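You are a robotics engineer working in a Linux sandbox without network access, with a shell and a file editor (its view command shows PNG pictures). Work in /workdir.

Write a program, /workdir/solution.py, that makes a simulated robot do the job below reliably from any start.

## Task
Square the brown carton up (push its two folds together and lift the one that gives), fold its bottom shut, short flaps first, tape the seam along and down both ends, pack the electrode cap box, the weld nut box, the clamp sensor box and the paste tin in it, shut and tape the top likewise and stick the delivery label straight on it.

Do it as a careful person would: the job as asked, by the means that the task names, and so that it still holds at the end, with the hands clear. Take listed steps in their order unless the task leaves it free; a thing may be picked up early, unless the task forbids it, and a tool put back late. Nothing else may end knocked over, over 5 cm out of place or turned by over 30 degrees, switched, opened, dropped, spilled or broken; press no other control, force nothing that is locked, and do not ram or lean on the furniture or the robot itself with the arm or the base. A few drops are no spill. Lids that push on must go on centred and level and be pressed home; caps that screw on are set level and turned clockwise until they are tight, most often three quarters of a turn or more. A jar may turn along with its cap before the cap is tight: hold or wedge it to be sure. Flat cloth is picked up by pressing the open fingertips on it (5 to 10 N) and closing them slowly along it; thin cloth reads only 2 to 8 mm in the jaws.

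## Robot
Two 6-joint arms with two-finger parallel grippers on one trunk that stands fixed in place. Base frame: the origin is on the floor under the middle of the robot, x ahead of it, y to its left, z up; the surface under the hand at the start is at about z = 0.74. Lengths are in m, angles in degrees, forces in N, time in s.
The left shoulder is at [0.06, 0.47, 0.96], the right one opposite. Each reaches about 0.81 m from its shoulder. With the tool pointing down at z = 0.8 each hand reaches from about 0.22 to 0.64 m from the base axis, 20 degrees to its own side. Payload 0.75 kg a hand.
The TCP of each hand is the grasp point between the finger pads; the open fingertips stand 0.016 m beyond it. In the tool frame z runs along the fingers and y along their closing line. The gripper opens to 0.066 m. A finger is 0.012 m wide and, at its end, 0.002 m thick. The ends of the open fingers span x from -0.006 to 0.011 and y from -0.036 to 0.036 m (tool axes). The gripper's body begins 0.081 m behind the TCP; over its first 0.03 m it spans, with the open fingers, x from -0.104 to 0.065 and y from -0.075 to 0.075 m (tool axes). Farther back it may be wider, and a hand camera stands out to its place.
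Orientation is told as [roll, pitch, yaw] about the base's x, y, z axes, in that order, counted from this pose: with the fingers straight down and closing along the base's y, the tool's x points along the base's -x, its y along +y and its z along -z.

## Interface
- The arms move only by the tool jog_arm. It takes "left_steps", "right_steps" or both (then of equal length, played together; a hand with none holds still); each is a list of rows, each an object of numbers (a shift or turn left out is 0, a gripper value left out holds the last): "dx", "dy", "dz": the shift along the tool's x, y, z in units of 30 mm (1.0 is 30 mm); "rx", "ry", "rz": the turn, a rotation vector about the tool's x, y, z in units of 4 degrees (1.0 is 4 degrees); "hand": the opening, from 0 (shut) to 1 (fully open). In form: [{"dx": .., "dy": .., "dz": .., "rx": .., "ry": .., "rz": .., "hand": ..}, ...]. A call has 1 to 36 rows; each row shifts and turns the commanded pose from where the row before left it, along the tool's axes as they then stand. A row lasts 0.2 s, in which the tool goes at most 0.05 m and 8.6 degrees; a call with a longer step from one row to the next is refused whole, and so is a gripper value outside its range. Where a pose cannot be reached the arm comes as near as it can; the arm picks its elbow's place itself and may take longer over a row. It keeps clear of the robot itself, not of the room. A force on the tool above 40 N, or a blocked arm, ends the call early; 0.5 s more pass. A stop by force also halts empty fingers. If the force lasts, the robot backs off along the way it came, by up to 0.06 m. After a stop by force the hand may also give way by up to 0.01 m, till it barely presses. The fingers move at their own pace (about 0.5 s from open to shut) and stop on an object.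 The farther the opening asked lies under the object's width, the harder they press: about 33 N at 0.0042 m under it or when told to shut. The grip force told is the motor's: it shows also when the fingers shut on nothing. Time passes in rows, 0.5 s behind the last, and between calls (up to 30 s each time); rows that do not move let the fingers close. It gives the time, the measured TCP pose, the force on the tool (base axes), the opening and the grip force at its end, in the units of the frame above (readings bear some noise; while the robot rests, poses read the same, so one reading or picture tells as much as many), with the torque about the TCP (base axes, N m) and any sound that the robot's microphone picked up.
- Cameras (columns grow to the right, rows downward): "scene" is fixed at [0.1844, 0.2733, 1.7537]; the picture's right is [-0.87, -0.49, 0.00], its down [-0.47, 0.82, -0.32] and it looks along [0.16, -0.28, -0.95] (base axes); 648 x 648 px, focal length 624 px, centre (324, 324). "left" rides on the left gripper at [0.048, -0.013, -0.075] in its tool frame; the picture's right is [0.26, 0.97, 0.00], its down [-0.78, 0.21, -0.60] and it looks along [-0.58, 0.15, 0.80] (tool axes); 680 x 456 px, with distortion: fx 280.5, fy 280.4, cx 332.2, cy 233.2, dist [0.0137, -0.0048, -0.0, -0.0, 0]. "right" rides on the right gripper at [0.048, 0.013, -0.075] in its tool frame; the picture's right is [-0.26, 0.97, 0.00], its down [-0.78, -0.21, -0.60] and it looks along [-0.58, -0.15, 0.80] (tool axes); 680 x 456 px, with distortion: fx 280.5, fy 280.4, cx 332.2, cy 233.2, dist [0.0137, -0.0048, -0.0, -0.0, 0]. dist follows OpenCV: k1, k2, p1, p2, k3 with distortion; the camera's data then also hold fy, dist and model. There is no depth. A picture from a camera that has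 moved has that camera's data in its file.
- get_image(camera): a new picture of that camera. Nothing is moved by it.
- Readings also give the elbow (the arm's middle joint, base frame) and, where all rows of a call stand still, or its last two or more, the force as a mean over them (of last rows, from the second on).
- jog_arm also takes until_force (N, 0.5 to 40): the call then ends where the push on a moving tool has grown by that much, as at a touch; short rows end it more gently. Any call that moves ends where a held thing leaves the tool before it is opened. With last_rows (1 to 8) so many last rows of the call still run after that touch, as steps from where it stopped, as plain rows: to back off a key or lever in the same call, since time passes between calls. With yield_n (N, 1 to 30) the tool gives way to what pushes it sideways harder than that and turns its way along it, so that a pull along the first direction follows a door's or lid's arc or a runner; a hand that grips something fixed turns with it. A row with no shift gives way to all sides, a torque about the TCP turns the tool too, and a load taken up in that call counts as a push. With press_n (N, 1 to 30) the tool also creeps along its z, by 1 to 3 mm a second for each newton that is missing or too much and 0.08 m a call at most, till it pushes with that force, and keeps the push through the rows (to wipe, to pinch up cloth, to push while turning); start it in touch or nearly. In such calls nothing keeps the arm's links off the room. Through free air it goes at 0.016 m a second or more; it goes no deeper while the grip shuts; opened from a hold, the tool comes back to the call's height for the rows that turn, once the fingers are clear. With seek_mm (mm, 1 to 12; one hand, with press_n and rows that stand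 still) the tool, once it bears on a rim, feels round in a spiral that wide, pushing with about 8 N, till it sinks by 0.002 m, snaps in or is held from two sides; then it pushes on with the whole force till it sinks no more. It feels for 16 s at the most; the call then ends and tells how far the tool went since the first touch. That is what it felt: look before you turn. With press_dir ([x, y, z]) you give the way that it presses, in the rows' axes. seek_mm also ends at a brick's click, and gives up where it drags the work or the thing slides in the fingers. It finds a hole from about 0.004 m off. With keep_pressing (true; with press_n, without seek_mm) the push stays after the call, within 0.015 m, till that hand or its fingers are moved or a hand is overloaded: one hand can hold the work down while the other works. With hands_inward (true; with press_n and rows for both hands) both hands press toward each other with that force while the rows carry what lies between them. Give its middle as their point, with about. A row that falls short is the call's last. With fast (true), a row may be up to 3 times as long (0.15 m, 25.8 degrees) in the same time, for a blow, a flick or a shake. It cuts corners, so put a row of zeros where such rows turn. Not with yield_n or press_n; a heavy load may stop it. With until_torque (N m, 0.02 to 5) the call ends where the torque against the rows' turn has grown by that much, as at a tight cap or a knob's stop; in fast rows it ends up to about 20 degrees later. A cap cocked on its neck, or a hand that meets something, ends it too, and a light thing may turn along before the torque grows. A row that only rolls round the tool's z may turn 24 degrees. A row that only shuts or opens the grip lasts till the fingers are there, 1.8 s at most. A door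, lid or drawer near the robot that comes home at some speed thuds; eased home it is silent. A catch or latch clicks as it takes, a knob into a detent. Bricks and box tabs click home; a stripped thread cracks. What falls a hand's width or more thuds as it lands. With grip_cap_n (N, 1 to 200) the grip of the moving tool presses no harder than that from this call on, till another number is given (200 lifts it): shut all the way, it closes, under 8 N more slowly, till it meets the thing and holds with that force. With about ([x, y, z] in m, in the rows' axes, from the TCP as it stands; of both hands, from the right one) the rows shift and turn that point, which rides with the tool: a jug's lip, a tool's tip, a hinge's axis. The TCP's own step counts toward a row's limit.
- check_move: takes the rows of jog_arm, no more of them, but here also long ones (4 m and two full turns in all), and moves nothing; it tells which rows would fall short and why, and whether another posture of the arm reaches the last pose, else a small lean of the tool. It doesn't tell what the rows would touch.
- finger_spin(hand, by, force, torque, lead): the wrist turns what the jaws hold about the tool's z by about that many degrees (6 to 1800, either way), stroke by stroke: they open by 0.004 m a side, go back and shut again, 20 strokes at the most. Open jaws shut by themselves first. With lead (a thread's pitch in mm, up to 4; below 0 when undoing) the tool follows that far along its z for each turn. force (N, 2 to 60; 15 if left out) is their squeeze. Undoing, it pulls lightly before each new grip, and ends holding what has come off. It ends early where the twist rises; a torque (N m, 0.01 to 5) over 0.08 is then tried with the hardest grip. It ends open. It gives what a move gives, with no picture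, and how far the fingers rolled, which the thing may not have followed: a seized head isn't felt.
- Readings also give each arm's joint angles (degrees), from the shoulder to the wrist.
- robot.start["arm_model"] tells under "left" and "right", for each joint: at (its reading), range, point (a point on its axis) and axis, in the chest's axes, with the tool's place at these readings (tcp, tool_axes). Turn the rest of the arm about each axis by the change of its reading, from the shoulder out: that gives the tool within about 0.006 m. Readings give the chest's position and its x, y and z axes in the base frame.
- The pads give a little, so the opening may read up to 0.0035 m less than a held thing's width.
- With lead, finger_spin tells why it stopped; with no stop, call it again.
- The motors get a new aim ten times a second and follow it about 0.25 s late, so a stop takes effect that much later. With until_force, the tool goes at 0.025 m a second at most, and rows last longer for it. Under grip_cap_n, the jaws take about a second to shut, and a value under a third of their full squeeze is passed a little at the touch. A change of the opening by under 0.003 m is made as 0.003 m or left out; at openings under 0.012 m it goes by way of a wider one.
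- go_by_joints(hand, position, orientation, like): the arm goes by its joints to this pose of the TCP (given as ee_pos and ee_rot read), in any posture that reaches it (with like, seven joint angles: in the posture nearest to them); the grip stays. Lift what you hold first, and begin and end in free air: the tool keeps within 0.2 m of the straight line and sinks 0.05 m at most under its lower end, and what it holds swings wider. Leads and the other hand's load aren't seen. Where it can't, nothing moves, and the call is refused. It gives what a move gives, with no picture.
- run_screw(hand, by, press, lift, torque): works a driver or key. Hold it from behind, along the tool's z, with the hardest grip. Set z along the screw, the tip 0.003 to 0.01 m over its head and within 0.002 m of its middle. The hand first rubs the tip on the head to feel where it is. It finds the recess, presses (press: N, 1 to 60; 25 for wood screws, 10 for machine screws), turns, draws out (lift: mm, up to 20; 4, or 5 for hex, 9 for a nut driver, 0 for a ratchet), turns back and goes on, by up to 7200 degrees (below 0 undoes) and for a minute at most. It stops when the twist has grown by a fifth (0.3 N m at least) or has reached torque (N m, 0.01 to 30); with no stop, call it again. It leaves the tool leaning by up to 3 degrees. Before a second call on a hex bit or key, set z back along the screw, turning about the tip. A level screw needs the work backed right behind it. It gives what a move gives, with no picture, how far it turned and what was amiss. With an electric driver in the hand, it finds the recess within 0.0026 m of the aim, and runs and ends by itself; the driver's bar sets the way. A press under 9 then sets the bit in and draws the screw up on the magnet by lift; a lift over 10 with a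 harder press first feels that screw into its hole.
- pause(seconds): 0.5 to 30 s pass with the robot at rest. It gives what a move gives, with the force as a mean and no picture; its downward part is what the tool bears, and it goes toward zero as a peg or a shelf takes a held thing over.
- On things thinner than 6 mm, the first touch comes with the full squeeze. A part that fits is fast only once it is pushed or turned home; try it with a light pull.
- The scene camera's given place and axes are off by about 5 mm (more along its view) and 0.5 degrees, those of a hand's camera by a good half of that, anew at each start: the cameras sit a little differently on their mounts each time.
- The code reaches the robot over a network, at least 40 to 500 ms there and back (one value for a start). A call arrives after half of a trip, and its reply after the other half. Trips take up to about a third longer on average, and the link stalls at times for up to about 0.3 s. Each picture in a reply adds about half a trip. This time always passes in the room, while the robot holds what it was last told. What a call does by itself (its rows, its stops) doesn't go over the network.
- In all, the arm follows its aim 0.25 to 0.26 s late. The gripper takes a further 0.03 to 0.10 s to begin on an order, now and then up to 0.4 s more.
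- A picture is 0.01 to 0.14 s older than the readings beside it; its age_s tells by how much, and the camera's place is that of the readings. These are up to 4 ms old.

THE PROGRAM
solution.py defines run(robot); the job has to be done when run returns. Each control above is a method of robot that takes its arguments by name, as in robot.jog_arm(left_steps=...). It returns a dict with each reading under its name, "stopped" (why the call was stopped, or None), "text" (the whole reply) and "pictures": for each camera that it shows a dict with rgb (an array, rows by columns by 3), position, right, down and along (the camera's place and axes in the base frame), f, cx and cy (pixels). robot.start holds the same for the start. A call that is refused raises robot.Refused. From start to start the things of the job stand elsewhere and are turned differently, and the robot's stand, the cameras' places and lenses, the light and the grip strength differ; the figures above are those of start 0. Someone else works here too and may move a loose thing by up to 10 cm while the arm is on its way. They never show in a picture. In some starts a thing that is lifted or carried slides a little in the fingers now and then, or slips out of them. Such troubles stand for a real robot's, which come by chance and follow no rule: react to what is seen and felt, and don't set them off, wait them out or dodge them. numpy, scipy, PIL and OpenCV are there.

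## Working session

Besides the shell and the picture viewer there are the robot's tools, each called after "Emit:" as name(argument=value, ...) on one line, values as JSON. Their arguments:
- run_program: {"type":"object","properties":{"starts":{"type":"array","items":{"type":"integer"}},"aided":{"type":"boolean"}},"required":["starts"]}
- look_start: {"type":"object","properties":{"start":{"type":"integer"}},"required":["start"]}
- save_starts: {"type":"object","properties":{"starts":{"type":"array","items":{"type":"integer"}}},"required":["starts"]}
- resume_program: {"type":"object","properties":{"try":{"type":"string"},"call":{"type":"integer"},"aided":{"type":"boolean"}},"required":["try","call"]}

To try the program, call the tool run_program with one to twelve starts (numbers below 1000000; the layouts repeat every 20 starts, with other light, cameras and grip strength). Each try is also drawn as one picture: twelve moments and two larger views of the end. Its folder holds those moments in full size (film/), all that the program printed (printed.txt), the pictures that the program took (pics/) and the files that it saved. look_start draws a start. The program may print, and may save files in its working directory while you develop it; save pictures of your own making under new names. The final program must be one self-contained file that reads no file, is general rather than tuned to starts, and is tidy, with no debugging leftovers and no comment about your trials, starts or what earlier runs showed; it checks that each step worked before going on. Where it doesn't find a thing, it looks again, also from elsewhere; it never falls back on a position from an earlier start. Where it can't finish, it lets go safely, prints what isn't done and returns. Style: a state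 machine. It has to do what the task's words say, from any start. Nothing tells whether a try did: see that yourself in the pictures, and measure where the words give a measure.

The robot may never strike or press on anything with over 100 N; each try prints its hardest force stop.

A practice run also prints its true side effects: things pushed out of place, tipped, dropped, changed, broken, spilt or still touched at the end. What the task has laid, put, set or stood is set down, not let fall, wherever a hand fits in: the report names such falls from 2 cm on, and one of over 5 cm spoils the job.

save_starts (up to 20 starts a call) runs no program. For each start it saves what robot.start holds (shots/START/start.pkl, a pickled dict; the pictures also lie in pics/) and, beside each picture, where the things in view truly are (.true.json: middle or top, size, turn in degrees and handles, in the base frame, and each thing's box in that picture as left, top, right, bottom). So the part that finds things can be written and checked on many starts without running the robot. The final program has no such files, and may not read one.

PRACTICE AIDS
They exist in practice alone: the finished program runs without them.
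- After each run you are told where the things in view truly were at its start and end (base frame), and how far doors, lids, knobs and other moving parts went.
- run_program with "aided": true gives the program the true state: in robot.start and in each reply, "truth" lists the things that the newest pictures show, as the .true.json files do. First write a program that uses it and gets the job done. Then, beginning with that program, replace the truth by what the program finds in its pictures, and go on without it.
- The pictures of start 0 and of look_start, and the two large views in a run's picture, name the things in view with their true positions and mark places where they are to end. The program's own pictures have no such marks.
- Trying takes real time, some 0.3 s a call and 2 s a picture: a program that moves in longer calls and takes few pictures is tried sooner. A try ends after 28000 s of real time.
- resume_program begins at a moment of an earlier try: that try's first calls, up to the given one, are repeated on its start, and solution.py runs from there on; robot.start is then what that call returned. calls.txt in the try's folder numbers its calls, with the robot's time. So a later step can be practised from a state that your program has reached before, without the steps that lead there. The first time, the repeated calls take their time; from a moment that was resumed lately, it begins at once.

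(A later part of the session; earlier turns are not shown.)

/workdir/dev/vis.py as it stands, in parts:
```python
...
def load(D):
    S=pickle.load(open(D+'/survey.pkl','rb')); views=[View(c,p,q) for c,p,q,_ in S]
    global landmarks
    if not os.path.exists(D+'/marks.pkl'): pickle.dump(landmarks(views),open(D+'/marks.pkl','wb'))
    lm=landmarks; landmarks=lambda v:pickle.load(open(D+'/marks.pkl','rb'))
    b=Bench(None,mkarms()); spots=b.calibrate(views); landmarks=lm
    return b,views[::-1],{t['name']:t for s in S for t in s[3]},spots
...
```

```bash
cd /workdir; cat src/30_views.py src/40_fit.py
```

```text
# ---------------------------------------------------------------- cameras and their calibration

CAMERAS = ("left", "right", "scene")
CAMERA_ON_TOOL = {side: Pose((0.048, s * 0.013, -0.075), axes_zx((-0.58, -s * 0.15, 0.80), vec(-s * 0.26, 0.97, 0)))
                  for side, s in SIDES.items()}
ARM_SPREAD = [1.0, 0.6, 0.6, 3.0, 2.0, 3.0] + [0.003] * 3
MOUNT_SPREAD = {camera: [0.007] * 3 + [0.6] * 3 if camera == "scene" else [0.003] * 3 + [0.3] * 3 for camera in CAMERAS}
WOBBLE = [0.0005] * 3 + [0.06] * 3


class View:
    """A picture freed of distortion. Its pose has x to the right, y downward and z along the line of sight."""

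    def __init__(self, camera, picture, angles=None):
        self.camera, self.angles = camera, angles
        self.focal = vec(picture["f"], picture.get("fy", picture["f"]))
        self.centre = vec(picture["cx"], picture["cy"]) - 0.5
        self.rgb = np.ascontiguousarray(picture["rgb"])
        if "dist" in picture:
            lens = np.column_stack([np.diag([*self.focal, 0])[:, :2], [*self.centre, 1]])
            self.rgb = cv2.undistort(self.rgb, lens, np.array(picture["dist"], float))
        self.size = np.array(self.rgb.shape[1::-1])
        self.told = self.pose = Pose(picture["position"], axes_zx(picture["along"], np.array(picture["right"])))
        self.table, self.maps = None, {}

    def correct(self, errors):
        """Allow for six joint zeros, the shift of the shoulder, and the shift and turn of the camera on its mount."""
        self.pose = self.told @ Pose(errors[9:12], turn(errors[12:]))
        if self.angles is not None:
            read, true = forward(self.camera, self.angles), forward(self.camera, self.angles + errors[:6])
            self.pose = true @ read.inverse() @ self.pose + errors[6:9]

    def depths(self, points):
        return (points - self.pose.p) @ self.pose.R[:, 2]

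    def pixels(self, points):
        local = (points - self.pose.p) @ self.pose.R
        return self.centre + self.focal * local[..., :2] / np.maximum(local[..., 2:], 0.01)

    def rays(self, pixels):
        flat = (np.asarray(pixels, float) - self.centre) / self.focal
        rays = np.concatenate([flat, np.ones_like(flat[..., :1])], -1) @ self.pose.R.T
        return rays / np.linalg.norm(rays, axis=-1, keepdims=True)

    def on_level(self, pixels, z):
        """Where the pixels' rays meet the level plane at height z."""
        rays = self.rays(pixels)
        return self.pose.p + rays * (z - self.pose.p[2]) / np.minimum(rays[..., 2:], -1e-3)

    def shows(self, pixels, border=4):
        return np.all((pixels > border) & (pixels < self.size - 1 - border), axis=-1)


def features(view):
    grey = cv2.cvtColor(view.rgb, cv2.COLOR_RGB2GRAY)
    lit = cv2.GaussianBlur(grey, (0, 0), 6) > 0.4 * np.percentile(grey, 85)
    mask = cv2.erode(lit.astype(np.uint8), np.ones((5, 5)))
    spots, looks = cv2.SIFT_create(2500, contrastThreshold=0.02).detectAndCompute(grey, mask)
    if looks is None:
        return np.zeros((0, 2)), np.zeros((0, 128), np.float32)
    return np.array([spot.pt for spot in spots]) - 0.25, np.sqrt(looks / looks.sum(1, keepdims=True))


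def meeting_point(origins, rays):
    """The point nearest to some rays, and how widely they fan out."""
    across = np.eye(3) - rays[:, :, None] * rays[:, None, :]
    total = across.sum(0)
    return np.linalg.solve(total + 1e-9 * np.eye(3), np.einsum("nij,nj->i", across, origins)), np.linalg.eigvalsh(total)[0]


def landmarks(views):
    """Spots seen in several views: their places, and rows of (view, landmark, column, row) for each sighting."""
    found = [features(view) for view in views]
    links = []
    first = np.cumsum([0] + [len(pixels) for pixels, _ in found])
    for i, j in zip(*np.triu_indices(len(views), 1)):
        if min(len(found[i][0]), len(found[j][0])) < 12:
            continue
        pairs = np.array([(a.queryIdx, a.trainIdx) for a, b in cv2.BFMatcher().knnMatch(found[i][1], found[j][1], k=2)
                          if a.distance < 0.75 * b.distance])
        if len(pairs) >= 12:
            flat = [(found[k][0][pairs[:, n]] - views[k].centre) / views[k].focal for n, k in enumerate((i, j))]
            agree = cv2.findEssentialMat(*flat, np.eye(3), cv2.RANSAC, 0.999, 1 / 280)[1]
            if agree is not None and agree.sum() >= 12:
                links += list(pairs[agree.ravel() > 0] + first[[i, j]])
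    links = np.array(links, int).reshape(-1, 2)
    groups = connected_components(sparse.coo_matrix((np.ones(len(links)), links.T), shape=(first[-1],) * 2))[1]
    owners = np.repeat(np.arange(len(views)), np.diff(first))
    pixels = np.vstack([pixels for pixels, _ in found])
    places, sightings = [], []
    for group in np.flatnonzero(np.bincount(groups) >= 2):
        members = np.flatnonzero(groups == group)
        seen = [(views[owners[m]], pixels[m]) for m in members]
        place, fan = meeting_point(np.array([v.pose.p for v, _ in seen]), np.array([v.rays(px) for v, px in seen]))
        if (len(set(owners[members])) == len(members) and fan > 0.02 and norm(place - (0.5, 0, 0.85)) < 0.7
                and all(norm(v.pixels(place) - px) < 0.15 * v.focal[0] for v, px in seen)):
            sightings += [(owners[m], len(places), *pixels[m]) for m in members]
            places.append(place)
    return np.array(places).reshape(-1, 3), np.array(sightings).reshape(-1, 4)


def adjust(views, places, sightings, pinned=()):
    """Fit the arms' errors and the cameras' mounts so that all views agree on the landmarks.

    The heights of the `pinned` landmarks are known. Sets the views' poses; gives a row of errors for each
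    of CAMERAS, the landmarks' places and, for each view, how many of its sightings agree.
    """
    seer, mark = sightings[:, :2].astype(int).T
    owner = np.array([CAMERAS.index(view.camera) for view in views])
    focal, centre = np.array([v.focal for v in views])[seer], np.array([v.centre for v in views])[seer]
    loose = np.full(places.shape, 0.3)
    loose[list(pinned), 2] = 0.002
    spread = np.concatenate([*(ARM_SPREAD + MOUNT_SPREAD[camera] for camera in CAMERAS), WOBBLE * len(views), loose.ravel()])
    state = np.zeros(len(spread))
    errors = state[:45].reshape(-1, 15)
    wobble = state[45:-places.size].reshape(-1, 6)
    drift = state[-places.size:].reshape(-1, 3)
    columns = np.hstack([15 * owner[seer, None] + np.arange(15), 45 + 6 * seer[:, None] + np.arange(6),
                         45 + wobble.size + 3 * mark[:, None] + np.arange(3)])
    for tolerance in np.geomspace(20, 0.6, 18):
        effects = np.zeros((len(views), 6, 21))
        for view, own, shaken, effect in zip(views, errors[owner], wobble, effects):
            view.correct(own + np.r_[np.zeros(9), shaken])
            effect[:, 9:] = np.tile(np.kron(np.diag([1, np.pi / 180]), view.pose.R), 2)
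            if view.angles is not None:
                _, points, axes = chain(view.camera, view.angles + own[:6])
                effect[:, :6] = np.radians(np.hstack([np.cross(axes, view.pose.p - points), axes]).T)
                effect[:3, 6:9] = np.eye(3)
        axes = np.array([view.pose.R.T for view in views])[seer]
        offset = (places + drift)[mark] - np.array([view.pose.p for view in views])[seer]
        local = np.einsum("nij,nj->ni", axes, offset)
        depth = np.maximum(local[:, 2:], 0.05)
        miss = centre + focal * local[:, :2] / depth - sightings[:, 2:]
        by_place = (axes[:, :2] - (local[:, :2] / depth)[:, :, None] * axes[:, 2:]) * (focal / depth)[:, :, None]
        by_pose = np.concatenate([-by_place, np.cross(by_place, offset[:, None])], 2)
        weight = 2 / np.sqrt(1 + (miss ** 2).sum(1) / tolerance ** 2)
        slopes = np.concatenate([by_pose @ effects[seer], by_place], 2) * weight[:, None, None]
        system = sparse.csr_matrix((slopes.ravel(), np.repeat(columns, 2, 0).ravel(), np.arange(0, slopes.size + 1, 24)),
                                   shape=(miss.size, len(state)))
        state -= spsolve((system.T @ system + sparse.diags(spread ** -2)).tocsc(),
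                         system.T @ (miss * weight[:, None]).ravel() + state / spread ** 2)
    agreeing = np.linalg.norm(miss, axis=1) < 1
    sure = np.bincount(mark, agreeing) >= np.maximum(np.bincount(mark) - 1, 3)
    return errors, np.where(sure[:, None], places + drift, np.nan), np.bincount(seer, agreeing)


# ---------------------------------------------------------------- fitting shapes to pictures

HUES = {"card": vec(0.18, -0.19), "orange": vec(0.42, -0.36), "green": vec(-0.4, -0.16), "blue": vec(-0.35, 0.38),
        "yellow": vec(0.1, -0.55), "red": vec(0.85, 0.05), "tape": vec(0.4, -0.7)}


def tones(view):
    """Logarithms of red over green, blue over green and green for each pixel."""
    red, green, blue = cv2.split(np.log(cv2.GaussianBlur(view.rgb.astype(np.float32), (0, 0), 0.7) + 2))
    return np.dstack([red - green, blue - green, green])


def table_tone(views):
    """The tone in which a camera shows the bare table."""
    places = np.mgrid[0.2:0.62:0.015, -0.7:0.55:0.015, TABLE:TABLE + 1].reshape(3, -1).T
    seen = []
    for view in views:
        pixels = view.pixels(places)
        columns, rows = pixels[view.shows(pixels) & (view.depths(places) > 0.05)].round().astype(int).T
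        seen.append(tones(view)[rows, columns])
    seen = np.vstack(seen)
    seen = seen[seen[:, 2] > np.percentile(seen[:, 2], 90) - 0.5]
    tone = np.median(seen, 0)
    for radius in (0.12, 0.06, 0.04):
        tone = np.median(seen[np.linalg.norm(seen[:, :2] - tone[:2], axis=1) < radius], 0)
    return tone


def likeness(view, colour):
    """For each pixel: 1 where it has that colour, -1 where it has not, 0 where a dark part of the robot may hide it."""
    if colour not in view.maps:
        tone = tones(view) - view.table
        chroma, light = tone[..., :2], tone[..., 2]
        dark = (light < -0.6) & (chroma[..., 1] > -0.07) & (np.abs(chroma[..., 0]) < 0.2) | (light < -2.0)
        if colour == "white":
            table = np.exp(view.table[2] + vec(view.table[0], 0, view.table[1]))
            level = (view.rgb / table).astype(np.float32)
            like = np.clip(5 * (np.minimum(level[..., 2], 1.15 * level[..., 0]) - 1.15), -5, 1.5)
        elif colour == "gun":
            like = np.maximum(likeness(view, "red"), likeness(view, "tape"))
            like[(chroma[..., 0] > 0.4) & (chroma[..., 1] < 0.1)] = 1
        else:
            hue = HUES[colour]
            along, across = chroma @ hue / (hue @ hue), np.abs(chroma @ vec(-hue[1], hue[0])) / (hue @ hue)
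            least = 0.7 if colour == "orange" else 0.5
            like = np.clip((along - least) / 0.25, -1, np.clip((0.2 + 0.25 * along - across) / 0.06, -1, 1))
            like[dark | (along > 2.6) & (colour == "card")] = 0
        view.maps[colour] = like.astype(np.float32)
    return view.maps[colour]


def sample(image, pixels):
    pixels = pixels.astype(np.float32)
    return cv2.remap(image, pixels[..., 0], pixels[..., 1], cv2.INTER_LINEAR)


def silhouette(pieces, size):
    """A mask of the convex hulls of some sets of pixels."""
    mask = np.zeros(size[::-1], np.uint8)
    for pixels in pieces:
        cv2.fillConvexPoly(mask, cv2.convexHull(np.round(16 * np.clip(pixels, -1e4, 1e4)).astype(np.int32)), 1, shift=4)
    return mask


def search(view, colour, shape, around, radius, yaws, border=None, cell=0.0025):
    """The best match of a level shape within `radius` of a place: (x, y, yaw) and its merit, 1 at the most.

    The shape has `colour` inside, and round it another one or, if given, that of `border`.
    """
    base = np.vstack(shape(vec(*around[:2], 0)))
    height = base[:, 2].mean()

    def footprint(points):
        rays = points - view.pose.p
        return ((view.pose.p + rays * (height - view.pose.p[2]) / rays[:, 2:])[:, :2] - around[:2]) / cell

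    half = int(1.1 * np.linalg.norm(footprint(base), axis=1).max()) + 7
    steps = np.arange(-half - int(radius / cell), half + int(radius / cell) + 1) * cell
    ground = np.stack([*np.meshgrid(around[0] + steps, around[1] + steps), np.full((len(steps),) * 2, height)], -1)
    pixels = np.where(view.depths(ground)[..., None] > 0.03, view.pixels(ground), -9)
    within = sample(likeness(view, colour), pixels)
    if colour == "white":
        within = np.clip(cv2.morphologyEx(within, cv2.MORPH_CLOSE, np.ones((3, 3))), -1, 1)
    beside = -within if border is None else sample(likeness(view, border), pixels)
    best = (None, -np.inf)
    for yaw in yaws:
        inside = silhouette([footprint(piece) + half for piece in shape(vec(*around[:2], yaw))], (2 * half + 1,) * 2)
        ring = cv2.dilate(inside, np.ones((9, 9) if border is None else (5, 5))) - inside
        merits = sum(cv2.matchTemplate(image, (part / (2 * part.sum())).astype(np.float32), cv2.TM_CCORR)
                     for image, part in ((within, inside), (beside, ring)))
        _, merit, _, (column, row) = cv2.minMaxLoc(merits)
        if merit > best[1]:
            best = (vec(*ground[row + half, column + half, :2], yaw), merit)
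    return best


def outline(view, pieces):
    """Points on the outline of some convex pieces, as mixtures of their corners, and the outward normals there."""
    first = np.cumsum([0] + [len(piece) for piece in pieces])
    ahead = [i for i, piece in enumerate(pieces) if view.depths(piece).min() > 0.02]
    corners = view.pixels(np.vstack(pieces))
    mixtures, normals = [np.zeros((0, first[-1]))], [np.zeros((0, 2))]
    for i in ahead:
        hull = first[i] + cv2.convexHull(corners[first[i]:first[i + 1]].astype(np.float32), returnPoints=False).ravel()
        for a, b in zip(hull, np.roll(hull, -1)):
            edge = corners[b] - corners[a]
            count = min(int(norm(edge) / 4 + 0.6), 60)
            mixture = np.zeros((count, first[-1]))
            mixture[:, b] = (np.arange(count) + 0.5) / max(count, 1)
            mixture[:, a] = 1 - mixture[:, b]
            mixtures.append(mixture)
            normals.append(np.tile(vec(edge[1], -edge[0]) / max(norm(edge), 1e-9), (count, 1)))
    mixtures, normals = np.vstack(mixtures), np.vstack(normals)
    pixels = view.pixels(mixtures @ np.vstack(pieces))
    mixtures, normals, pixels = (part[view.shows(pixels, 8)] for part in (mixtures, normals, pixels))
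    if len(pixels):
        mask = silhouette([corners[first[i]:first[i + 1]] for i in ahead], view.size)
        free = ~sample(mask, pixels[:, None] + normals[:, None] * vec(2, 4, 6)[:, None]).any(1)
        mixtures, normals = mixtures[free], normals[free]
    return mixtures, normals


def edge_offsets(like, pixels, normals, reach):
    """How far along each normal the nearest strong step from 1 to -1 lies, and whether there is one."""
    steps = np.arange(-np.ceil(reach.max()) - 4, np.ceil(reach.max()) + 4.1, 0.5)
    profiles = sample(like, pixels[:, None] + normals[:, None] * steps[:, None])
    kernel = np.r_[np.ones(5), 0, -np.ones(5)] / 5
    drops = cv2.filter2D(profiles, -1, kernel[None].astype(np.float32))
    peaks = (drops >= np.roll(drops, 1, 1)) & (drops >= np.roll(drops, -1, 1)) & (drops > 1.1)
    peaks &= np.abs(steps) <= reach[:, None]
    best = np.argmax(peaks * (drops + 1 - np.abs(steps) / reach[:, None]), 1)
    near = np.maximum(drops - 0.8 * drops[np.arange(len(best)), best, None], 0) * (np.abs(steps - steps[best, None]) < 2)
    return (near * steps).sum(1) / np.maximum(near.sum(1), 1e-9), peaks.any(1)


def fit(views, colour, shape, guess, spread, reach=0.015):
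    """Adjust a shape's values till its outline lies on the edges in the views.

    `shape(values)` gives convex pieces as arrays of corners; `spread` tells how far each value may be off.
    Gives the values and, for each view, the share of the unhidden outline that agrees.
    """
    guess, spread = np.array(guess, float), np.array(spread, float)
    change, shares = np.zeros(len(guess)), np.zeros(len(views))
    for limit in np.geomspace(reach, 0.003, 6):
        values = guess + spread * change
        pieces = shape(values)
        corners = np.vstack(pieces)
        moved = [np.vstack(shape(values + 0.01 * step)) for step in np.diag(spread)]
        slopes, misses = [np.zeros((0, len(guess)))], [np.zeros(0)]
        for i, view in enumerate(views):
            mixtures, normals = outline(view, pieces)
            shares[i] = 0
            if len(normals) < 8:
                continue
            like = likeness(view, colour)
            pixels = view.pixels(mixtures @ corners)
            scale = view.depths(mixtures @ corners) / view.focal[0]
            offsets, found = edge_offsets(like, pixels, normals, np.maximum(limit / scale, 2))
            sides = sample(like, pixels[:, None] + normals[:, None] * vec(-3, 3)[:, None])
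            shares[i] = found.sum() / max(np.sum(found | (np.abs(sides).min(1) > 0.3)), len(found) / 3)
            if shares[i] > 0.4:
                slope = [((view.pixels(mixtures @ shifted) - pixels) * normals).sum(1) for shifted in moved]
                slopes.append((100 * np.array(slope) * scale).T[found])
                misses.append((offsets * scale)[found])
        slopes, misses, step = np.vstack(slopes), np.concatenate(misses), np.zeros(len(guess))
        for _ in range(6):
            weights = 1 / (0.002 ** 2 + (limit / 4) ** 2) / (1 + ((misses - slopes @ step) / (limit / 3)) ** 2)
            step = np.linalg.solve(slopes.T * weights @ slopes + np.eye(len(guess)), slopes.T * weights @ misses - change)
        change += step
    return guess + spread * change, shares


def locate(views, colour, shape, around, radius, yaws, least, border=None, reach=0.006):
    """(x, y, yaw) of a level shape, from the first view that shows it well enough; else None."""
    for i, view in enumerate(views):
        guess, merit = search(view, colour, shape, around, radius, yaws, border)
        if merit > least / 2:
            guess, merit = search(view, colour, shape, guess, np.ptp(np.vstack(shape(guess)), axis=0).max(), yaws, border)
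        if merit > least:
            place, shares = fit(views, colour, shape, guess, (0.01, 0.01, 8), reach)
            if shares[i] > 0.55:
                return place
    return None
```

```bash
cd /workdir; cat src/50_ways.py src/60_bench.py; cat dev/e29.py dev/det4.py dev/vis.py dev/off.py; ls dev
```

```text
# ---------------------------------------------------------------- the hands' ways

def leaning(side, tilt, spin=0.0):
    """Tool axes that point `tilt` degrees from straight down toward the other arm, closing along x till spun."""
    s = SIDES[side]
    return axes_zx((0, s * sind(tilt), -cosd(tilt)), vec(0, -s * cosd(tilt), -sind(tilt))) @ turn(spin * Z)


def opening_way(side, flat, goal, pitch, along):
    """Squeeze the flat carton's two folds, swing the right one up and drag the carton to `goal` on the way.

    `flat` and `goal` are the level poses of the wall that stays on the table. The left hand lets go
    once the carton is square, the right one stays on the upper fold.
    """
    tip = vec(0.011 if pitch < 0 else 0.0025, 0, 0.016)

    def key(angle, force, gap=0.0, height=0.0, pace=0.008):
        frame = flat.toward(goal, np.clip((angle - 45) / 20, 0, 1))
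        upper = vec(along, -LENGTH / 2 - WIDTH * cosd(angle), 0.0035 + WIDTH * sind(angle))
        lower = vec(along, LENGTH / 2, 0.0035)
        push = SIDES[side] * force * unit(lower - upper)
        if side == "left":
            point, roll = lower + (0, 0.003 + gap, -0.003), np.interp(angle, (60, 90), (-30, -42))
            push = push - 0.15 * force * Z
        else:
            point, roll = upper - (0, 0.005 + gap, 0.0105), 10 - 0.15 * angle
        return Key(frame @ tool_at(point + height * Z, from_euler((roll, pitch, 0)), tip), 0, frame.R @ push, pace)

    keys = [key(2.5, 0, 0.01, 0.07), key(2.5, 0, 0.012, pace=0.012), key(2.5, 0, pace=0.004), key(2.5, 15), key(2.5, 15)]
    return keys + [key(angle, force) for angle, force in ((8, 15), (12, 12), (16, 9), (22, 7), (30, 5), (37, 4), (45, 4),
                                                          (55, 4), (65, 4), (75, 3), (83, 3), (90, 3))]


def creasing_key(frame, angle, pitch, along, press, height=0.0):
    """The right hand bears on the lying carton's upper right fold, which stands at that angle."""
    radial = vec(0, -cosd(angle), sind(angle))
    fold = vec(along, -LENGTH / 2 - 0.002, 0.0055 + height) + WIDTH * radial
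    return Key(frame @ tool_at(fold, from_euler((-30, pitch, 0)), vec(0.0025, 0.005, 0.0013)), 0, -press * frame.R @ radial, 0.008)


def carrying_way(side, start, end, contact, roll, spin):
    """Pinch the carton between its end walls, lift it, roll it about its length and set it down.

    `start` and `end` are the level poses of its middle, `contact` is where the hands bear, counted from
    there. The left hand is a pivot; the right one turns the carton with its two open fingers.
    """
    s = SIDES[side]

    def key(middle, rolled=0.0, force=14.0, gap=0.002, pace=0.012):
        point = turn(rolled * Y) @ contact - s * (LENGTH / 2 + CARD / 2 + gap) * Y
        if side == "left" or not roll:
            R, opening = leaning(side, 50, spin), 0
        else:
            R, opening = turn((spin + rolled) * Y) @ leaning(side, 90 - 12 * cosd(spin + rolled)), 0.055
        return Key(middle @ tool_at(point, R), opening, s * force * middle.R[:, 1], pace)

    height = 0.95 if roll else start.p[2] + 0.025
    lifted, above = (Pose((*pose.p[:2], height), pose.R) for pose in (start, end))
    turning = lifted.toward(above, 0.5) if not roll else Pose((max(end.p[0], 0.36), *above.p[1:]), start.toward(end, 0.5).R)
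    keys = [key(start, force=0, gap=0.025), key(start, force=0, pace=0.006), key(start), key(start), key(lifted)]
    keys += [key(turning, rolled) for rolled in np.linspace(0, roll, 1 + abs(roll) // 30)]
    return keys + [key(above, roll), key(end + 0.012 * Z, roll), key(end + -0.001 * Z, roll, pace=0.005),
                   key(end, roll, 0), key(end, roll, 0, 0.025, 0.006)]


def short_flap_way(side, carton, tilt):
    """Fold a short flap in with one finger, then roll the hand so that the other brings the front flap over it."""
    s = SIDES[side]
    wall = carton.flap(1, side, 0) @ Pose(R=turn(-s * 90 * Z))

    def key(angle, spin=0, opening=FULL_OPENING, gap=0.004, inward=0, down=0, out=0.0, pace=0.015):
        radius = np.interp(angle, (0, 90), (0.05, 0.035))
        tip = vec(-0.034, s * (radius * sind(angle) - gap * cosd(angle) - out), radius * cosd(angle) + gap * sind(angle) + 0.4 * out)
        pose = Pose(wall(tip), carton.pose.R @ leaning(side, tilt, s * spin)) @ Pose((0, s * (opening / 2 + 0.001), -0.016))
        return Key(pose, opening, wall.R @ vec(0, s * inward, -down), pace)

    keys = [key(0, gap=0.03), key(0, gap=0.008, pace=0.01)]
    keys += [key(angle, inward=np.interp(angle, (0, 42, 98), (0, 4, 0)), down=6 * angle / 98) for angle in range(7, 99, 7)]
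    keys += [key(98, spin, gap=0.002, down=6) for spin in (30, 60, 90)]
    keys += [key(98, 90, opening, gap=0.002, down=6) for opening in (0.028, 0.028, FULL_OPENING)]
    return keys + [key(90, 90, gap=0.006), key(90, 90, gap=0.006, out=0.09, pace=0.01)]


def back_flap_key(carton, angle, slant, opening, out=0.0, down=0):
    """The right hand at the right edge of the back flap."""
    flap = carton.flap(1, "back", angle)
    ahead = cosd(slant) * flap.R[:, 1] - sind(slant) * flap.R[:, 2]
    return Key(Pose(flap(0, -0.115, 0.066) - out * ahead, axes_zy(ahead, flap.R[:, 0])), opening, -down * Z, 0.012)


def front_flap_way(carton, tilt):
    """The left hand swings the front flap down, then holds both long flaps shut with a finger on each."""
    R = carton.pose.R @ leaning("left", tilt)

    def key(angle, gap=0.004, down=0):
        tip = carton.flap(1, "front", angle)(gap, -0.085, np.interp(angle, (35, 75), (0.068, 0.056)))
        return Key(tool_at(tip, R, vec(0, -0.034, 0.016)), FULL_OPENING, -down * Z, 0.01)

    start = min(carton.flaps[0], 45) - 4
    keys = [key(start, 0.025)] + [key(angle, down=down) for angle, down in zip(np.linspace(start, 75, 8), np.linspace(1, 8, 8))]
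    return keys + [Key(tool_at(carton.pose(0, 0.085, HALF_HEIGHT + 0.002), R), FULL_OPENING, -18 * Z, 0.004)]


def steadying_way(carton, along, tilt, bearing):
    """The left hand bears on the back flap, clear of the seam."""
    R = carton.pose.R @ turn(bearing * Z) @ leaning("left", tilt, 90)
    return [Key(tool_at(carton.pose(0.066, along, HALF_HEIGHT + height), R), 0, -down * Z, pace)
            for height, down, pace in ((0.03, 0, 0.01), (0.002, 0, 0.008), (0.002, 18, 0.008))]


def taping_way(carton, grip, near=-35, far=58):
    """The tape gun's way up the right end and along the seam to the middle, and on from there and down the left end.

    `grip` is the tool's pose in the gun's axes.
    """
    def key(y, z, lean, push=(0, 0), pace=0.008):
        gun = Pose(R=axes_zx(-X, vec(0, -sind(lean), -cosd(lean))))
        return Key(carton.pose @ Pose((0, y, z)) @ gun @ Pose(-ROLLER) @ grip, None, carton.pose.R @ vec(0, *push), pace)

    end, top, low = HALF_LENGTH + ROLLER_RADIUS, HALF_HEIGHT + ROLLER_RADIUS, HALF_HEIGHT - 0.055
    corner = [(HALF_LENGTH + 0.018 * cosd(angle), HALF_HEIGHT + 0.018 * sind(angle)) for angle in (15, 45, 75)]
    first = [key(-end - 0.03, low + 0.01, near), key(-end, low, near, pace=0.006), key(-end, low, near, (7, 0)),
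             key(-end, HALF_HEIGHT - 0.008, near, (7, 0), 0.005)]
    first += [key(-y, z, lean, pace=0.004) for (y, z), lean in zip(corner, np.linspace(near, -5, 5)[1:4])]
    first += [key(-HALF_LENGTH + 0.008, top, -5, (1, -8), 0.004), key(0, top, -5, (1, -8))]
    second = [key(HALF_LENGTH - 0.008, top, -5, (1, -8))]
    second += [key(y, z, lean, pace=0.004) for (y, z), lean in zip(corner[::-1], np.linspace(-5, far, 5)[1:4])]
    second += [key(end, HALF_HEIGHT - 0.008, far, (-8, 0), 0.004), key(end, low, far, (-8, 0), 0.005), key(end, low, far),
               key(end + 0.035, low + 0.01, 45), key(end + 0.06, low + 0.05, 25), key(end + 0.06, top + 0.04, 0, pace=0.015)]
    return first, second


# ---------------------------------------------------------------- what lies on the bench

MIDDLE, EXTENT = vec(0.42, -0.1), 0.6


class Bench:
    """What the cameras have shown of the things on the table."""

    def __init__(self, robot, arms):
        self.robot, self.arms = robot, arms
        self.errors, self.tones = {}, {}
        self.carton = self.gun = self.label = None
        self.items = packing_list()
        self.fixtures = [BACK_WALL]

    def picture(self, camera):
        picture = self.robot.get_image(camera=camera)["pictures"][camera]
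        view = View(camera, picture, self.arms[camera].angles if camera in SIDES else None)
        if self.errors:
            view.correct(self.errors[camera])
            view.table = self.tones[camera]
        return view

    def pictures(self, *cameras):
        return [self.picture(camera) for camera in ("scene", *cameras)]

    def calibrate(self, views):
        """Find the errors of the arms and cameras from overlapping views. Gives the landmarks seen."""
        places, sightings = landmarks(views)
        if len(places) < 100:
            raise Failed("the pictures have too little in common")
        errors, places, agreeing = adjust(views, places, sightings)
        self.errors = dict(zip(CAMERAS, errors))
        for camera in CAMERAS:
            own = [view for view in views if view.camera == camera]
            self.tones[camera] = table_tone(own)
            for view in own:
                view.table = self.tones[camera]
        for side in SIDES:
            self.arms[side].recalibrate(self.errors[side][:6], self.errors[side][6:9])
        return places[~np.isnan(places[:, 0])]

    def things(self, *without):
        """The solids of all that stands on the table."""
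        solids = self.fixtures + [item.solid() for item in self.items if item.pose and item not in without]
        if self.carton and "carton" not in without:
            solids += self.carton.solids()
        if self.gun and "gun" not in without:
            solids += [part.moved(self.gun) for part in GUN_PARTS]
        if self.label and "label" not in without:
            solids.append(Solid(self.label, LABEL_SIZE))
        return solids

    def find_leaflet(self, spots):
        """The leaning leaflet, as the plane on which most of the high landmarks lie."""
        spots = spots[(spots[:, 2] > TABLE + 0.09) & (spots[:, 2] < TABLE + 0.28) & (spots[:, 0] > 0.4) & (spots[:, 1] < 0.15)]
        best = (0, None, None)
        for yaw in range(-30, 31, 2):
            R = turn(yaw * Z) @ turn(LEAFLET_LEAN * Y)
            local = (spots - TABLE * Z) @ R
            near = np.abs(local[:, 0] - local[:, :1]) < 0.005
            if len(spots) and near.sum(1).max() > best[0]:
                best = (near.sum(1).max(), R, local[near[near.sum(1).argmax()]])
        count, R, local = best
        if count < 15:
            return False
        depth, (low, high) = np.median(local[:, 0]), np.percentile(local[:, 1], (2, 98))
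        slack = max(LEAFLET_WIDTH - (high - low), 0.02) * 0.6
        foot = Pose(TABLE * Z + level((0, 0, 0), heading(R[:, 0]))(depth / cosd(LEAFLET_LEAN) * X), R)
        self.fixtures.append(span((0, 0.2), (low - slack, high + slack), (0, LEAFLET_HEIGHT)).moved(foot))
        return True

    def find_item(self, item, views):
        around, radius = (item.pose.p, 0.14) if item.pose else (MIDDLE, EXTENT)
        place = locate(views, "white", item.label, around, radius, [0] if item.round else range(0, 180, 10), 0.1, item.colour)
        if place is not None:
            item.pose = item.resting(place)
        return place is not None

    def find_gun(self, views):
        around, radius = (self.gun.p, 0.15) if self.gun else (MIDDLE, EXTENT)
        place = locate(views, "gun", lambda place: gun_pieces(gun_resting(place)), around, radius, range(0, 360, 10), 0.58, reach=0.015)
        if place is not None:
            self.gun = gun_resting(place)
        return place is not None

    def find_label(self, views):
        around, radius = (self.label.p, 0.14) if self.label else (MIDDLE, EXTENT)
        place = locate(views, "white", lambda place: [Solid(label_resting(place), LABEL_SIZE).corners()], around, radius,
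                       range(-90, 90, 6), 0.6)
        if place is not None:
            self.label = label_resting(place)
        return place is not None

    def find_flat_carton(self, views):
        flat = Carton((0, 0, 0), lying=True, spread=2.5)
        place = locate(views, "card", lambda place: flat.changed(place=place).pieces(), MIDDLE, 0.3, range(-60, 61, 4), 0.5, reach=0.012)
        if place is not None:
            self.carton = flat.changed(place=place)
        return place is not None
import pickle
PARK=vec(-55,-42,122,0,80,0)
SURVEY=np.array([[56,26,78,-25,60,126],[44,22,81,-11,56,-91],[73,31,92,-69,67,-109],[66,-30,118,-33,70,-22],[-36,7,134,63,90,-38],[-23,12,101,63,96,27],[-27,-15,150,82,60,138]],float)
UNSEEN=[span((0.1,0.8),(-0.8,0.8),(TABLE,0.83)),span((0.5,0.85),(-0.7,0.7),(TABLE,0.88)),span((0.58,0.85),(-0.7,0.7),(TABLE,1.03)),BACK_WALL]
def run(robot):
    A=Arms(robot); out=[]
    def pic(c):
        r=robot.get_image(camera=c); out.append((c,r['pictures'][c],A[c].angles if c in SIDES else None,r.get('truth')))
    for s in SIDES: A.anchor(s)
    A.travel('left',PARK,UNSEEN)
    for s in ('right','left'):
        for q in SURVEY: A.travel(s,q,UNSEEN,margin=0.04); pic(s)
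        A.travel(s,PARK,UNSEEN)
    pic('scene'); pickle.dump(out,open('survey.pkl','wb'))
exec(open('/workdir/dev/vis.py').read())
def e(p,t,per=180,c='centre',add=0): 
    c=np.array(t[c]).ravel(); return '%d,%d,%.1f'%(*((p.p-c)[:2]*1000).round(),wrap(heading(p.R[:,0])-t['yaw']-add,per))
for s in map(int,sys.argv[1:]):
    b,views,T,spots=load(DIRS[s]); t0=time.time(); o='%d n%d'%(s,len(spots))
    o+=' C '+(e(Pose(b.carton.wall('front').p,b.carton.middle.R),T['brown carton'],add=90) if b.find_flat_carton(views) else 'X')
    o+=' G '+(e(b.gun,T['red tape gun'],360,'handles') if b.find_gun(views) and 'red tape gun' in T else 'X')
    o+=' L '+(e(b.label,T['delivery label'],add=90) if b.find_label(views) else 'X')
    for it in b.items: o+=' '+it.name[:2]+' '+(e(it.pose,T[it.name],1 if it.round else 180) if b.find_item(it,views) else 'X')
    if b.find_leaflet(spots) and 'leaflet' in T:
        f=b.fixtures[-1]; t=T['leaflet']; L=level((*t['centre'][:2],TABLE),t['yaw']+90).inverse()(f.corners()[[0,2]]); o+=' leaf %s'%(L[:,:2]*1000).round().astype(int).tolist()
    else: o+=' leaf %d'%len(b.fixtures)
    print(o,'%.0fs'%(time.time()-t0),flush=True)
    pickle.dump((b.carton.place,b.gun and (b.gun.p,b.gun.R),b.label and (b.label.p,b.label.R),[i.pose and (i.pose.p,i.pose.R) for i in b.items],[(f.pose.p,f.pose.R,f.size) for f in b.fixtures]),open('/workdir/dev/lay%d.pkl'%s,'wb'))
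exec(open('/workdir/dev/off.py').read())
DIRS={int(d.split('start')[1]):d for d in sorted(glob.glob('/workdir/runs/05[89]_start*'))}
def load(D):
    S=pickle.load(open(D+'/survey.pkl','rb')); views=[View(c,p,q) for c,p,q,_ in S]
    global landmarks
    if not os.path.exists(D+'/marks.pkl'): pickle.dump(landmarks(views),open(D+'/marks.pkl','wb'))
    lm=landmarks; landmarks=lambda v:pickle.load(open(D+'/marks.pkl','rb'))
    b=Bench(None,mkarms()); spots=b.calibrate(views); landmarks=lm
    return b,views[::-1],{t['name']:t for s in S for t in s[3]},spots
def draw(v,pieces,im,col=(0,255,0)):
    m,n=outline(v,pieces)
    for p in v.pixels(m@np.vstack(pieces)): cv2.circle(im,tuple((p*16).round().astype(int)),8,col,-1,cv2.LINE_AA,4)
import glob,sys,time,os,pickle,json
for f in sorted(glob.glob('/workdir/src/*.py')): exec(open(f).read())
np.set_printoptions(precision=4,suppress=True,linewidth=200)
V=vec
def mkarms():
    A={s:Arm(s) for s in SIDES}
    for a in A.values(): a.width=0.066; a.q=V(-55,-42,122,0,80,0)
    return A
def showq(side,keys,idx=None):
    for b in (0,1):
        near=None; out=[]
        for i,k in enumerate(keys):
            o=postures(side,k.pose)
            if not o: out.append('FAR'); continue
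            q=o[b] if near is None else min(o,key=lambda q:np.abs(wrap(q-near)).sum()); near=q
            if idx is None or i in idx: out.append(str(q.round().astype(int).tolist()).replace(' ',''))
        print(side[0],b,' '.join(out))
cal1.py
cal2.py
col.py
core.py
crop.py
design.py
det1.py
det2.py
det3.py
det4.py
e1.py
e10.py
e11.py
e12.py
e13.py
e14.py
e15.py
e16.py
e17.py
e18.py
e19.py
e2.py
e20.py
e21.py
e22.py
e23.py
e24.py
e25.py
e26.py
e27.py
e28.py
e29.py
e2b.py
e3.py
e4.py
e5.py
e6.py
e7.py
e8.py
e9.py
fit.py
fit2.py
fit3.py
fric.py
hooks.py
lay.py
lay0.pkl
lay1.pkl
lay10.pkl
lay11.pkl
lay12.pkl
lay17.pkl
lay2.pkl
lay2.py
lay3.pkl
lay4.pkl
lay5.pkl
lay6.pkl
lay7.pkl
lay8.pkl
lay9.pkl
lib.py
mk.sh
mk2.sh
mont.py
off.py
ov.py
sfm.py
spot.py
stiff.py
two.sh
vis.py
```

```bash
cd /workdir; cat dev/spot.py dev/mk.sh dev/mk2.sh dev/mont.py; cat dev/e28.py; ls -la dev/e2*.py; cat runs/059_start1/survey.pkl | wc -c; python3 - <<'E'
import pickle
S=pickle.load(open('/workdir/runs/059_start1/survey.pkl','rb'))
for t in S[-1][3]: print(t)
E
```

```text
exec(open('/workdir/dev/off.py').read())
A=mkarms(); none=Crowd([]); F=Crowd(FURNITURE)
def ev(side,keys,clear=none,touched=F):
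    m,p=A[side].rehearse(keys,clear,touched); return m,p
def best(opts):
    r=[(m,k) for k,m in opts]; return max(r,key=lambda t:round(t[0],2))
def score(place,sealed,verbose=False):
    C=Carton(place,sealed=sealed); out={}
    for s in SIDES: out['short'+s[0]]=best((t,ev(s,short_flap_way(s,C,t))[0]) for t in (62,))
    out['back']=best((sl,ev('right',[back_flap_key(C,a,sl,0.04,o) for a,o in ((0,.05),(0,0),(25,0),(50,0),(75,0),(75,.05))])[0]) for sl in (20,))
    C2=C.changed(flaps=(39,90,0,90))
    out['front']=best((t,ev('left',front_flap_way(C2,t))[0]) for t in (42,))
    G=GUN_GRIP@Pose(R=turn(-5*Y)); a,b=taping_way(C,G)
    A['right'].carry([p.moved(G.inverse()) for p in GUN_PARTS]); A['right'].width=0.02
    m,p=ev('right',a+b,F); out['tape']=(m,0)
    if p is not None and m>0:
        cr=Crowd([s for q in p[len(a)-1:] for s in A['right'].solids(q)])
        out['steady']=best(((al,t,br),ev('left',steadying_way(C,al,t,br),cr)[0]) for al in (0.06,0.09) for t in (30,40,50) for br in (0,-20,-40,-60))
        if verbose: print(np.array(p).round())
    A['right'].carry()
    return out
if __name__=='__main__':
  for x in (0.29,0.32,0.35):
    for y in (-0.12,-0.15,-0.18):
        for yaw in (0,10,20,30):
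            o=[score((x,y,yaw),s) for s in (False,True)]
            print(x,y,yaw,'min %.2f'%min(m for d in o for m,_ in d.values()),[' '.join('%s %.1f'%(k,m) for k,(m,_) in d.items() if m<0.9) for d in o],[d.get('steady',(0,0))[1] for d in o])
#!/bin/bash
cd /workdir/dev; cat lib.py "$@" > ../solution.py; python3 -m py_compile ../solution.py
#!/bin/bash
cd /workdir; cat src/10_math.py src/15_solids.py src/20_arms.py dev/hooks.py dev/$1 > solution.py; python3 -m py_compile solution.py
import sys,glob
from PIL import Image
# usage: mont.py cols scale files...   (file may be name:l,t,r,b)
cols=int(sys.argv[1]); sc=float(sys.argv[2]); ims=[]
for f in sys.argv[3:]:
    c=None
    if ':' in f: f,c=f.split(':'); c=tuple(map(int,c.split(',')))
    for g in sorted(glob.glob(f)):
        im=Image.open(g).convert('RGB')
        if c: im=im.crop(c)
        ims.append(im.resize((int(im.width*sc),int(im.height*sc)),Image.LANCZOS))
w=max(i.width for i in ims); h=max(i.height for i in ims)
M=Image.new('RGB',(w*min(cols,len(ims)),h*((len(ims)+cols-1)//cols)))
for k,i in enumerate(ims): M.paste(i,((k%cols)*w,(k//cols)*h))
M.save('/workdir/v/a.png')
import pickle
PARK=vec(-55,-42,122,0,80,0)
SURVEY=np.array([[48,28,75,-16,59,120],[69,39,71,-48,97,-5],[61,43,60,-50,86,-105],[75,-49,143,-47,72,-29],[-46,11,132,51,96,-61],[-31,22,105,76,96,60],[-47,-8,150,78,66,123]],float)
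UNSEEN=[span((0.1,0.8),(-0.8,0.8),(TABLE,0.83)),span((0.5,0.85),(-0.7,0.7),(TABLE,0.88)),span((0.58,0.85),(-0.7,0.7),(TABLE,1.03)),span((0.76,0.9),(-1,1),(TABLE,1.6))]
def run(robot):
    A=Arms(robot); out=[]
    def pic(c):
        r=robot.get_image(camera=c); out.append((c,r['pictures'][c],A[c].angles if c in SIDES else None,r.get('truth')))
    for s in SIDES: A.anchor(s)
    A.travel('left',PARK,UNSEEN)
    for s in ('right','left'):
        for q in SURVEY: A.travel(s,q,UNSEEN,margin=0.04); pic(s)
        A.travel(s,PARK,UNSEEN)
    pic('scene'); pickle.dump(out,open('survey.pkl','wb'))
-rw-r--r-- 1 agent agent 1253 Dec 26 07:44 dev/e2.py
-rw-r--r-- 1 agent agent 1261 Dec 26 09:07 dev/e20.py
-rw-r--r-- 1 agent agent 1084 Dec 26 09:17 dev/e21.py
-rw-r--r-- 1 agent agent  447 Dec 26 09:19 dev/e22.py
-rw-r--r-- 1 agent agent  644 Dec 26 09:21 dev/e23.py
-rw-r--r-- 1 agent agent  657 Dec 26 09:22 dev/e24.py
-rw-r--r-- 1 agent agent  833 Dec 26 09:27 dev/e25.py
-rw-r--r-- 1 agent agent  508 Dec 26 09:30 dev/e26.py
-rw-r--r-- 1 agent agent  811 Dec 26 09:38 dev/e27.py
-rw-r--r-- 1 agent agent  826 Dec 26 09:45 dev/e28.py
-rw-r--r-- 1 agent agent  801 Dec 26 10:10 dev/e29.py
-rw-r--r-- 1 agent agent  480 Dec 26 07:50 dev/e2b.py
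14325149
{'name': 'brown carton', 'centre': [0.394, -0.162, 0.742], 'size': [0.24, 0.101, 0.004], 'yaw': -103.0, 'tilt': 0, 'foot_top_z': [0.74, 0.743]}
{'name': 'electrode cap box', 'centre': [0.349, 0.219, 0.754], 'size': [0.088, 0.04, 0.028], 'yaw': 108.0, 'tilt': 0, 'foot_top_z': [0.74, 0.768]}
{'name': 'brown carton inside', 'top': [0.351, -0.151, 0.828], 'size': [0.228, 0.158], 'yaw': -103.0}
{'name': 'weld nut box', 'centre': [0.273, 0.075, 0.759], 'size': [0.07, 0.048, 0.038], 'yaw': -127.0, 'tilt': 0, 'foot_top_z': [0.74, 0.778]}
{'name': 'clamp sensor box', 'centre': [0.444, 0.103, 0.757], 'size': [0.095, 0.045, 0.034], 'yaw': 52.0, 'tilt': 0, 'foot_top_z': [0.74, 0.774]}
{'name': 'paste tin', 'centre': [0.52, 0.202, 0.758], 'size': [0.056, 0.056, 0.037], 'yaw': 0.0, 'tilt': 0, 'foot_top_z': [0.74, 0.777]}
{'name': 'delivery label', 'centre': [0.577, 0.028, 0.815], 'size': [0.076, 0.114, 0.0], 'yaw': -56.0, 'tilt': 0, 'foot_top_z': [0.814, 0.816]}
{'name': 'red tape gun', 'centre': [0.452, -0.609, 0.769], 'size': [0.307, 0.125, 0.058], 'yaw': -8.0, 'tilt': 0, 'foot_top_z': [0.74, 0.798], 'handles': [[0.357, -0.613, 0.769]]}
```

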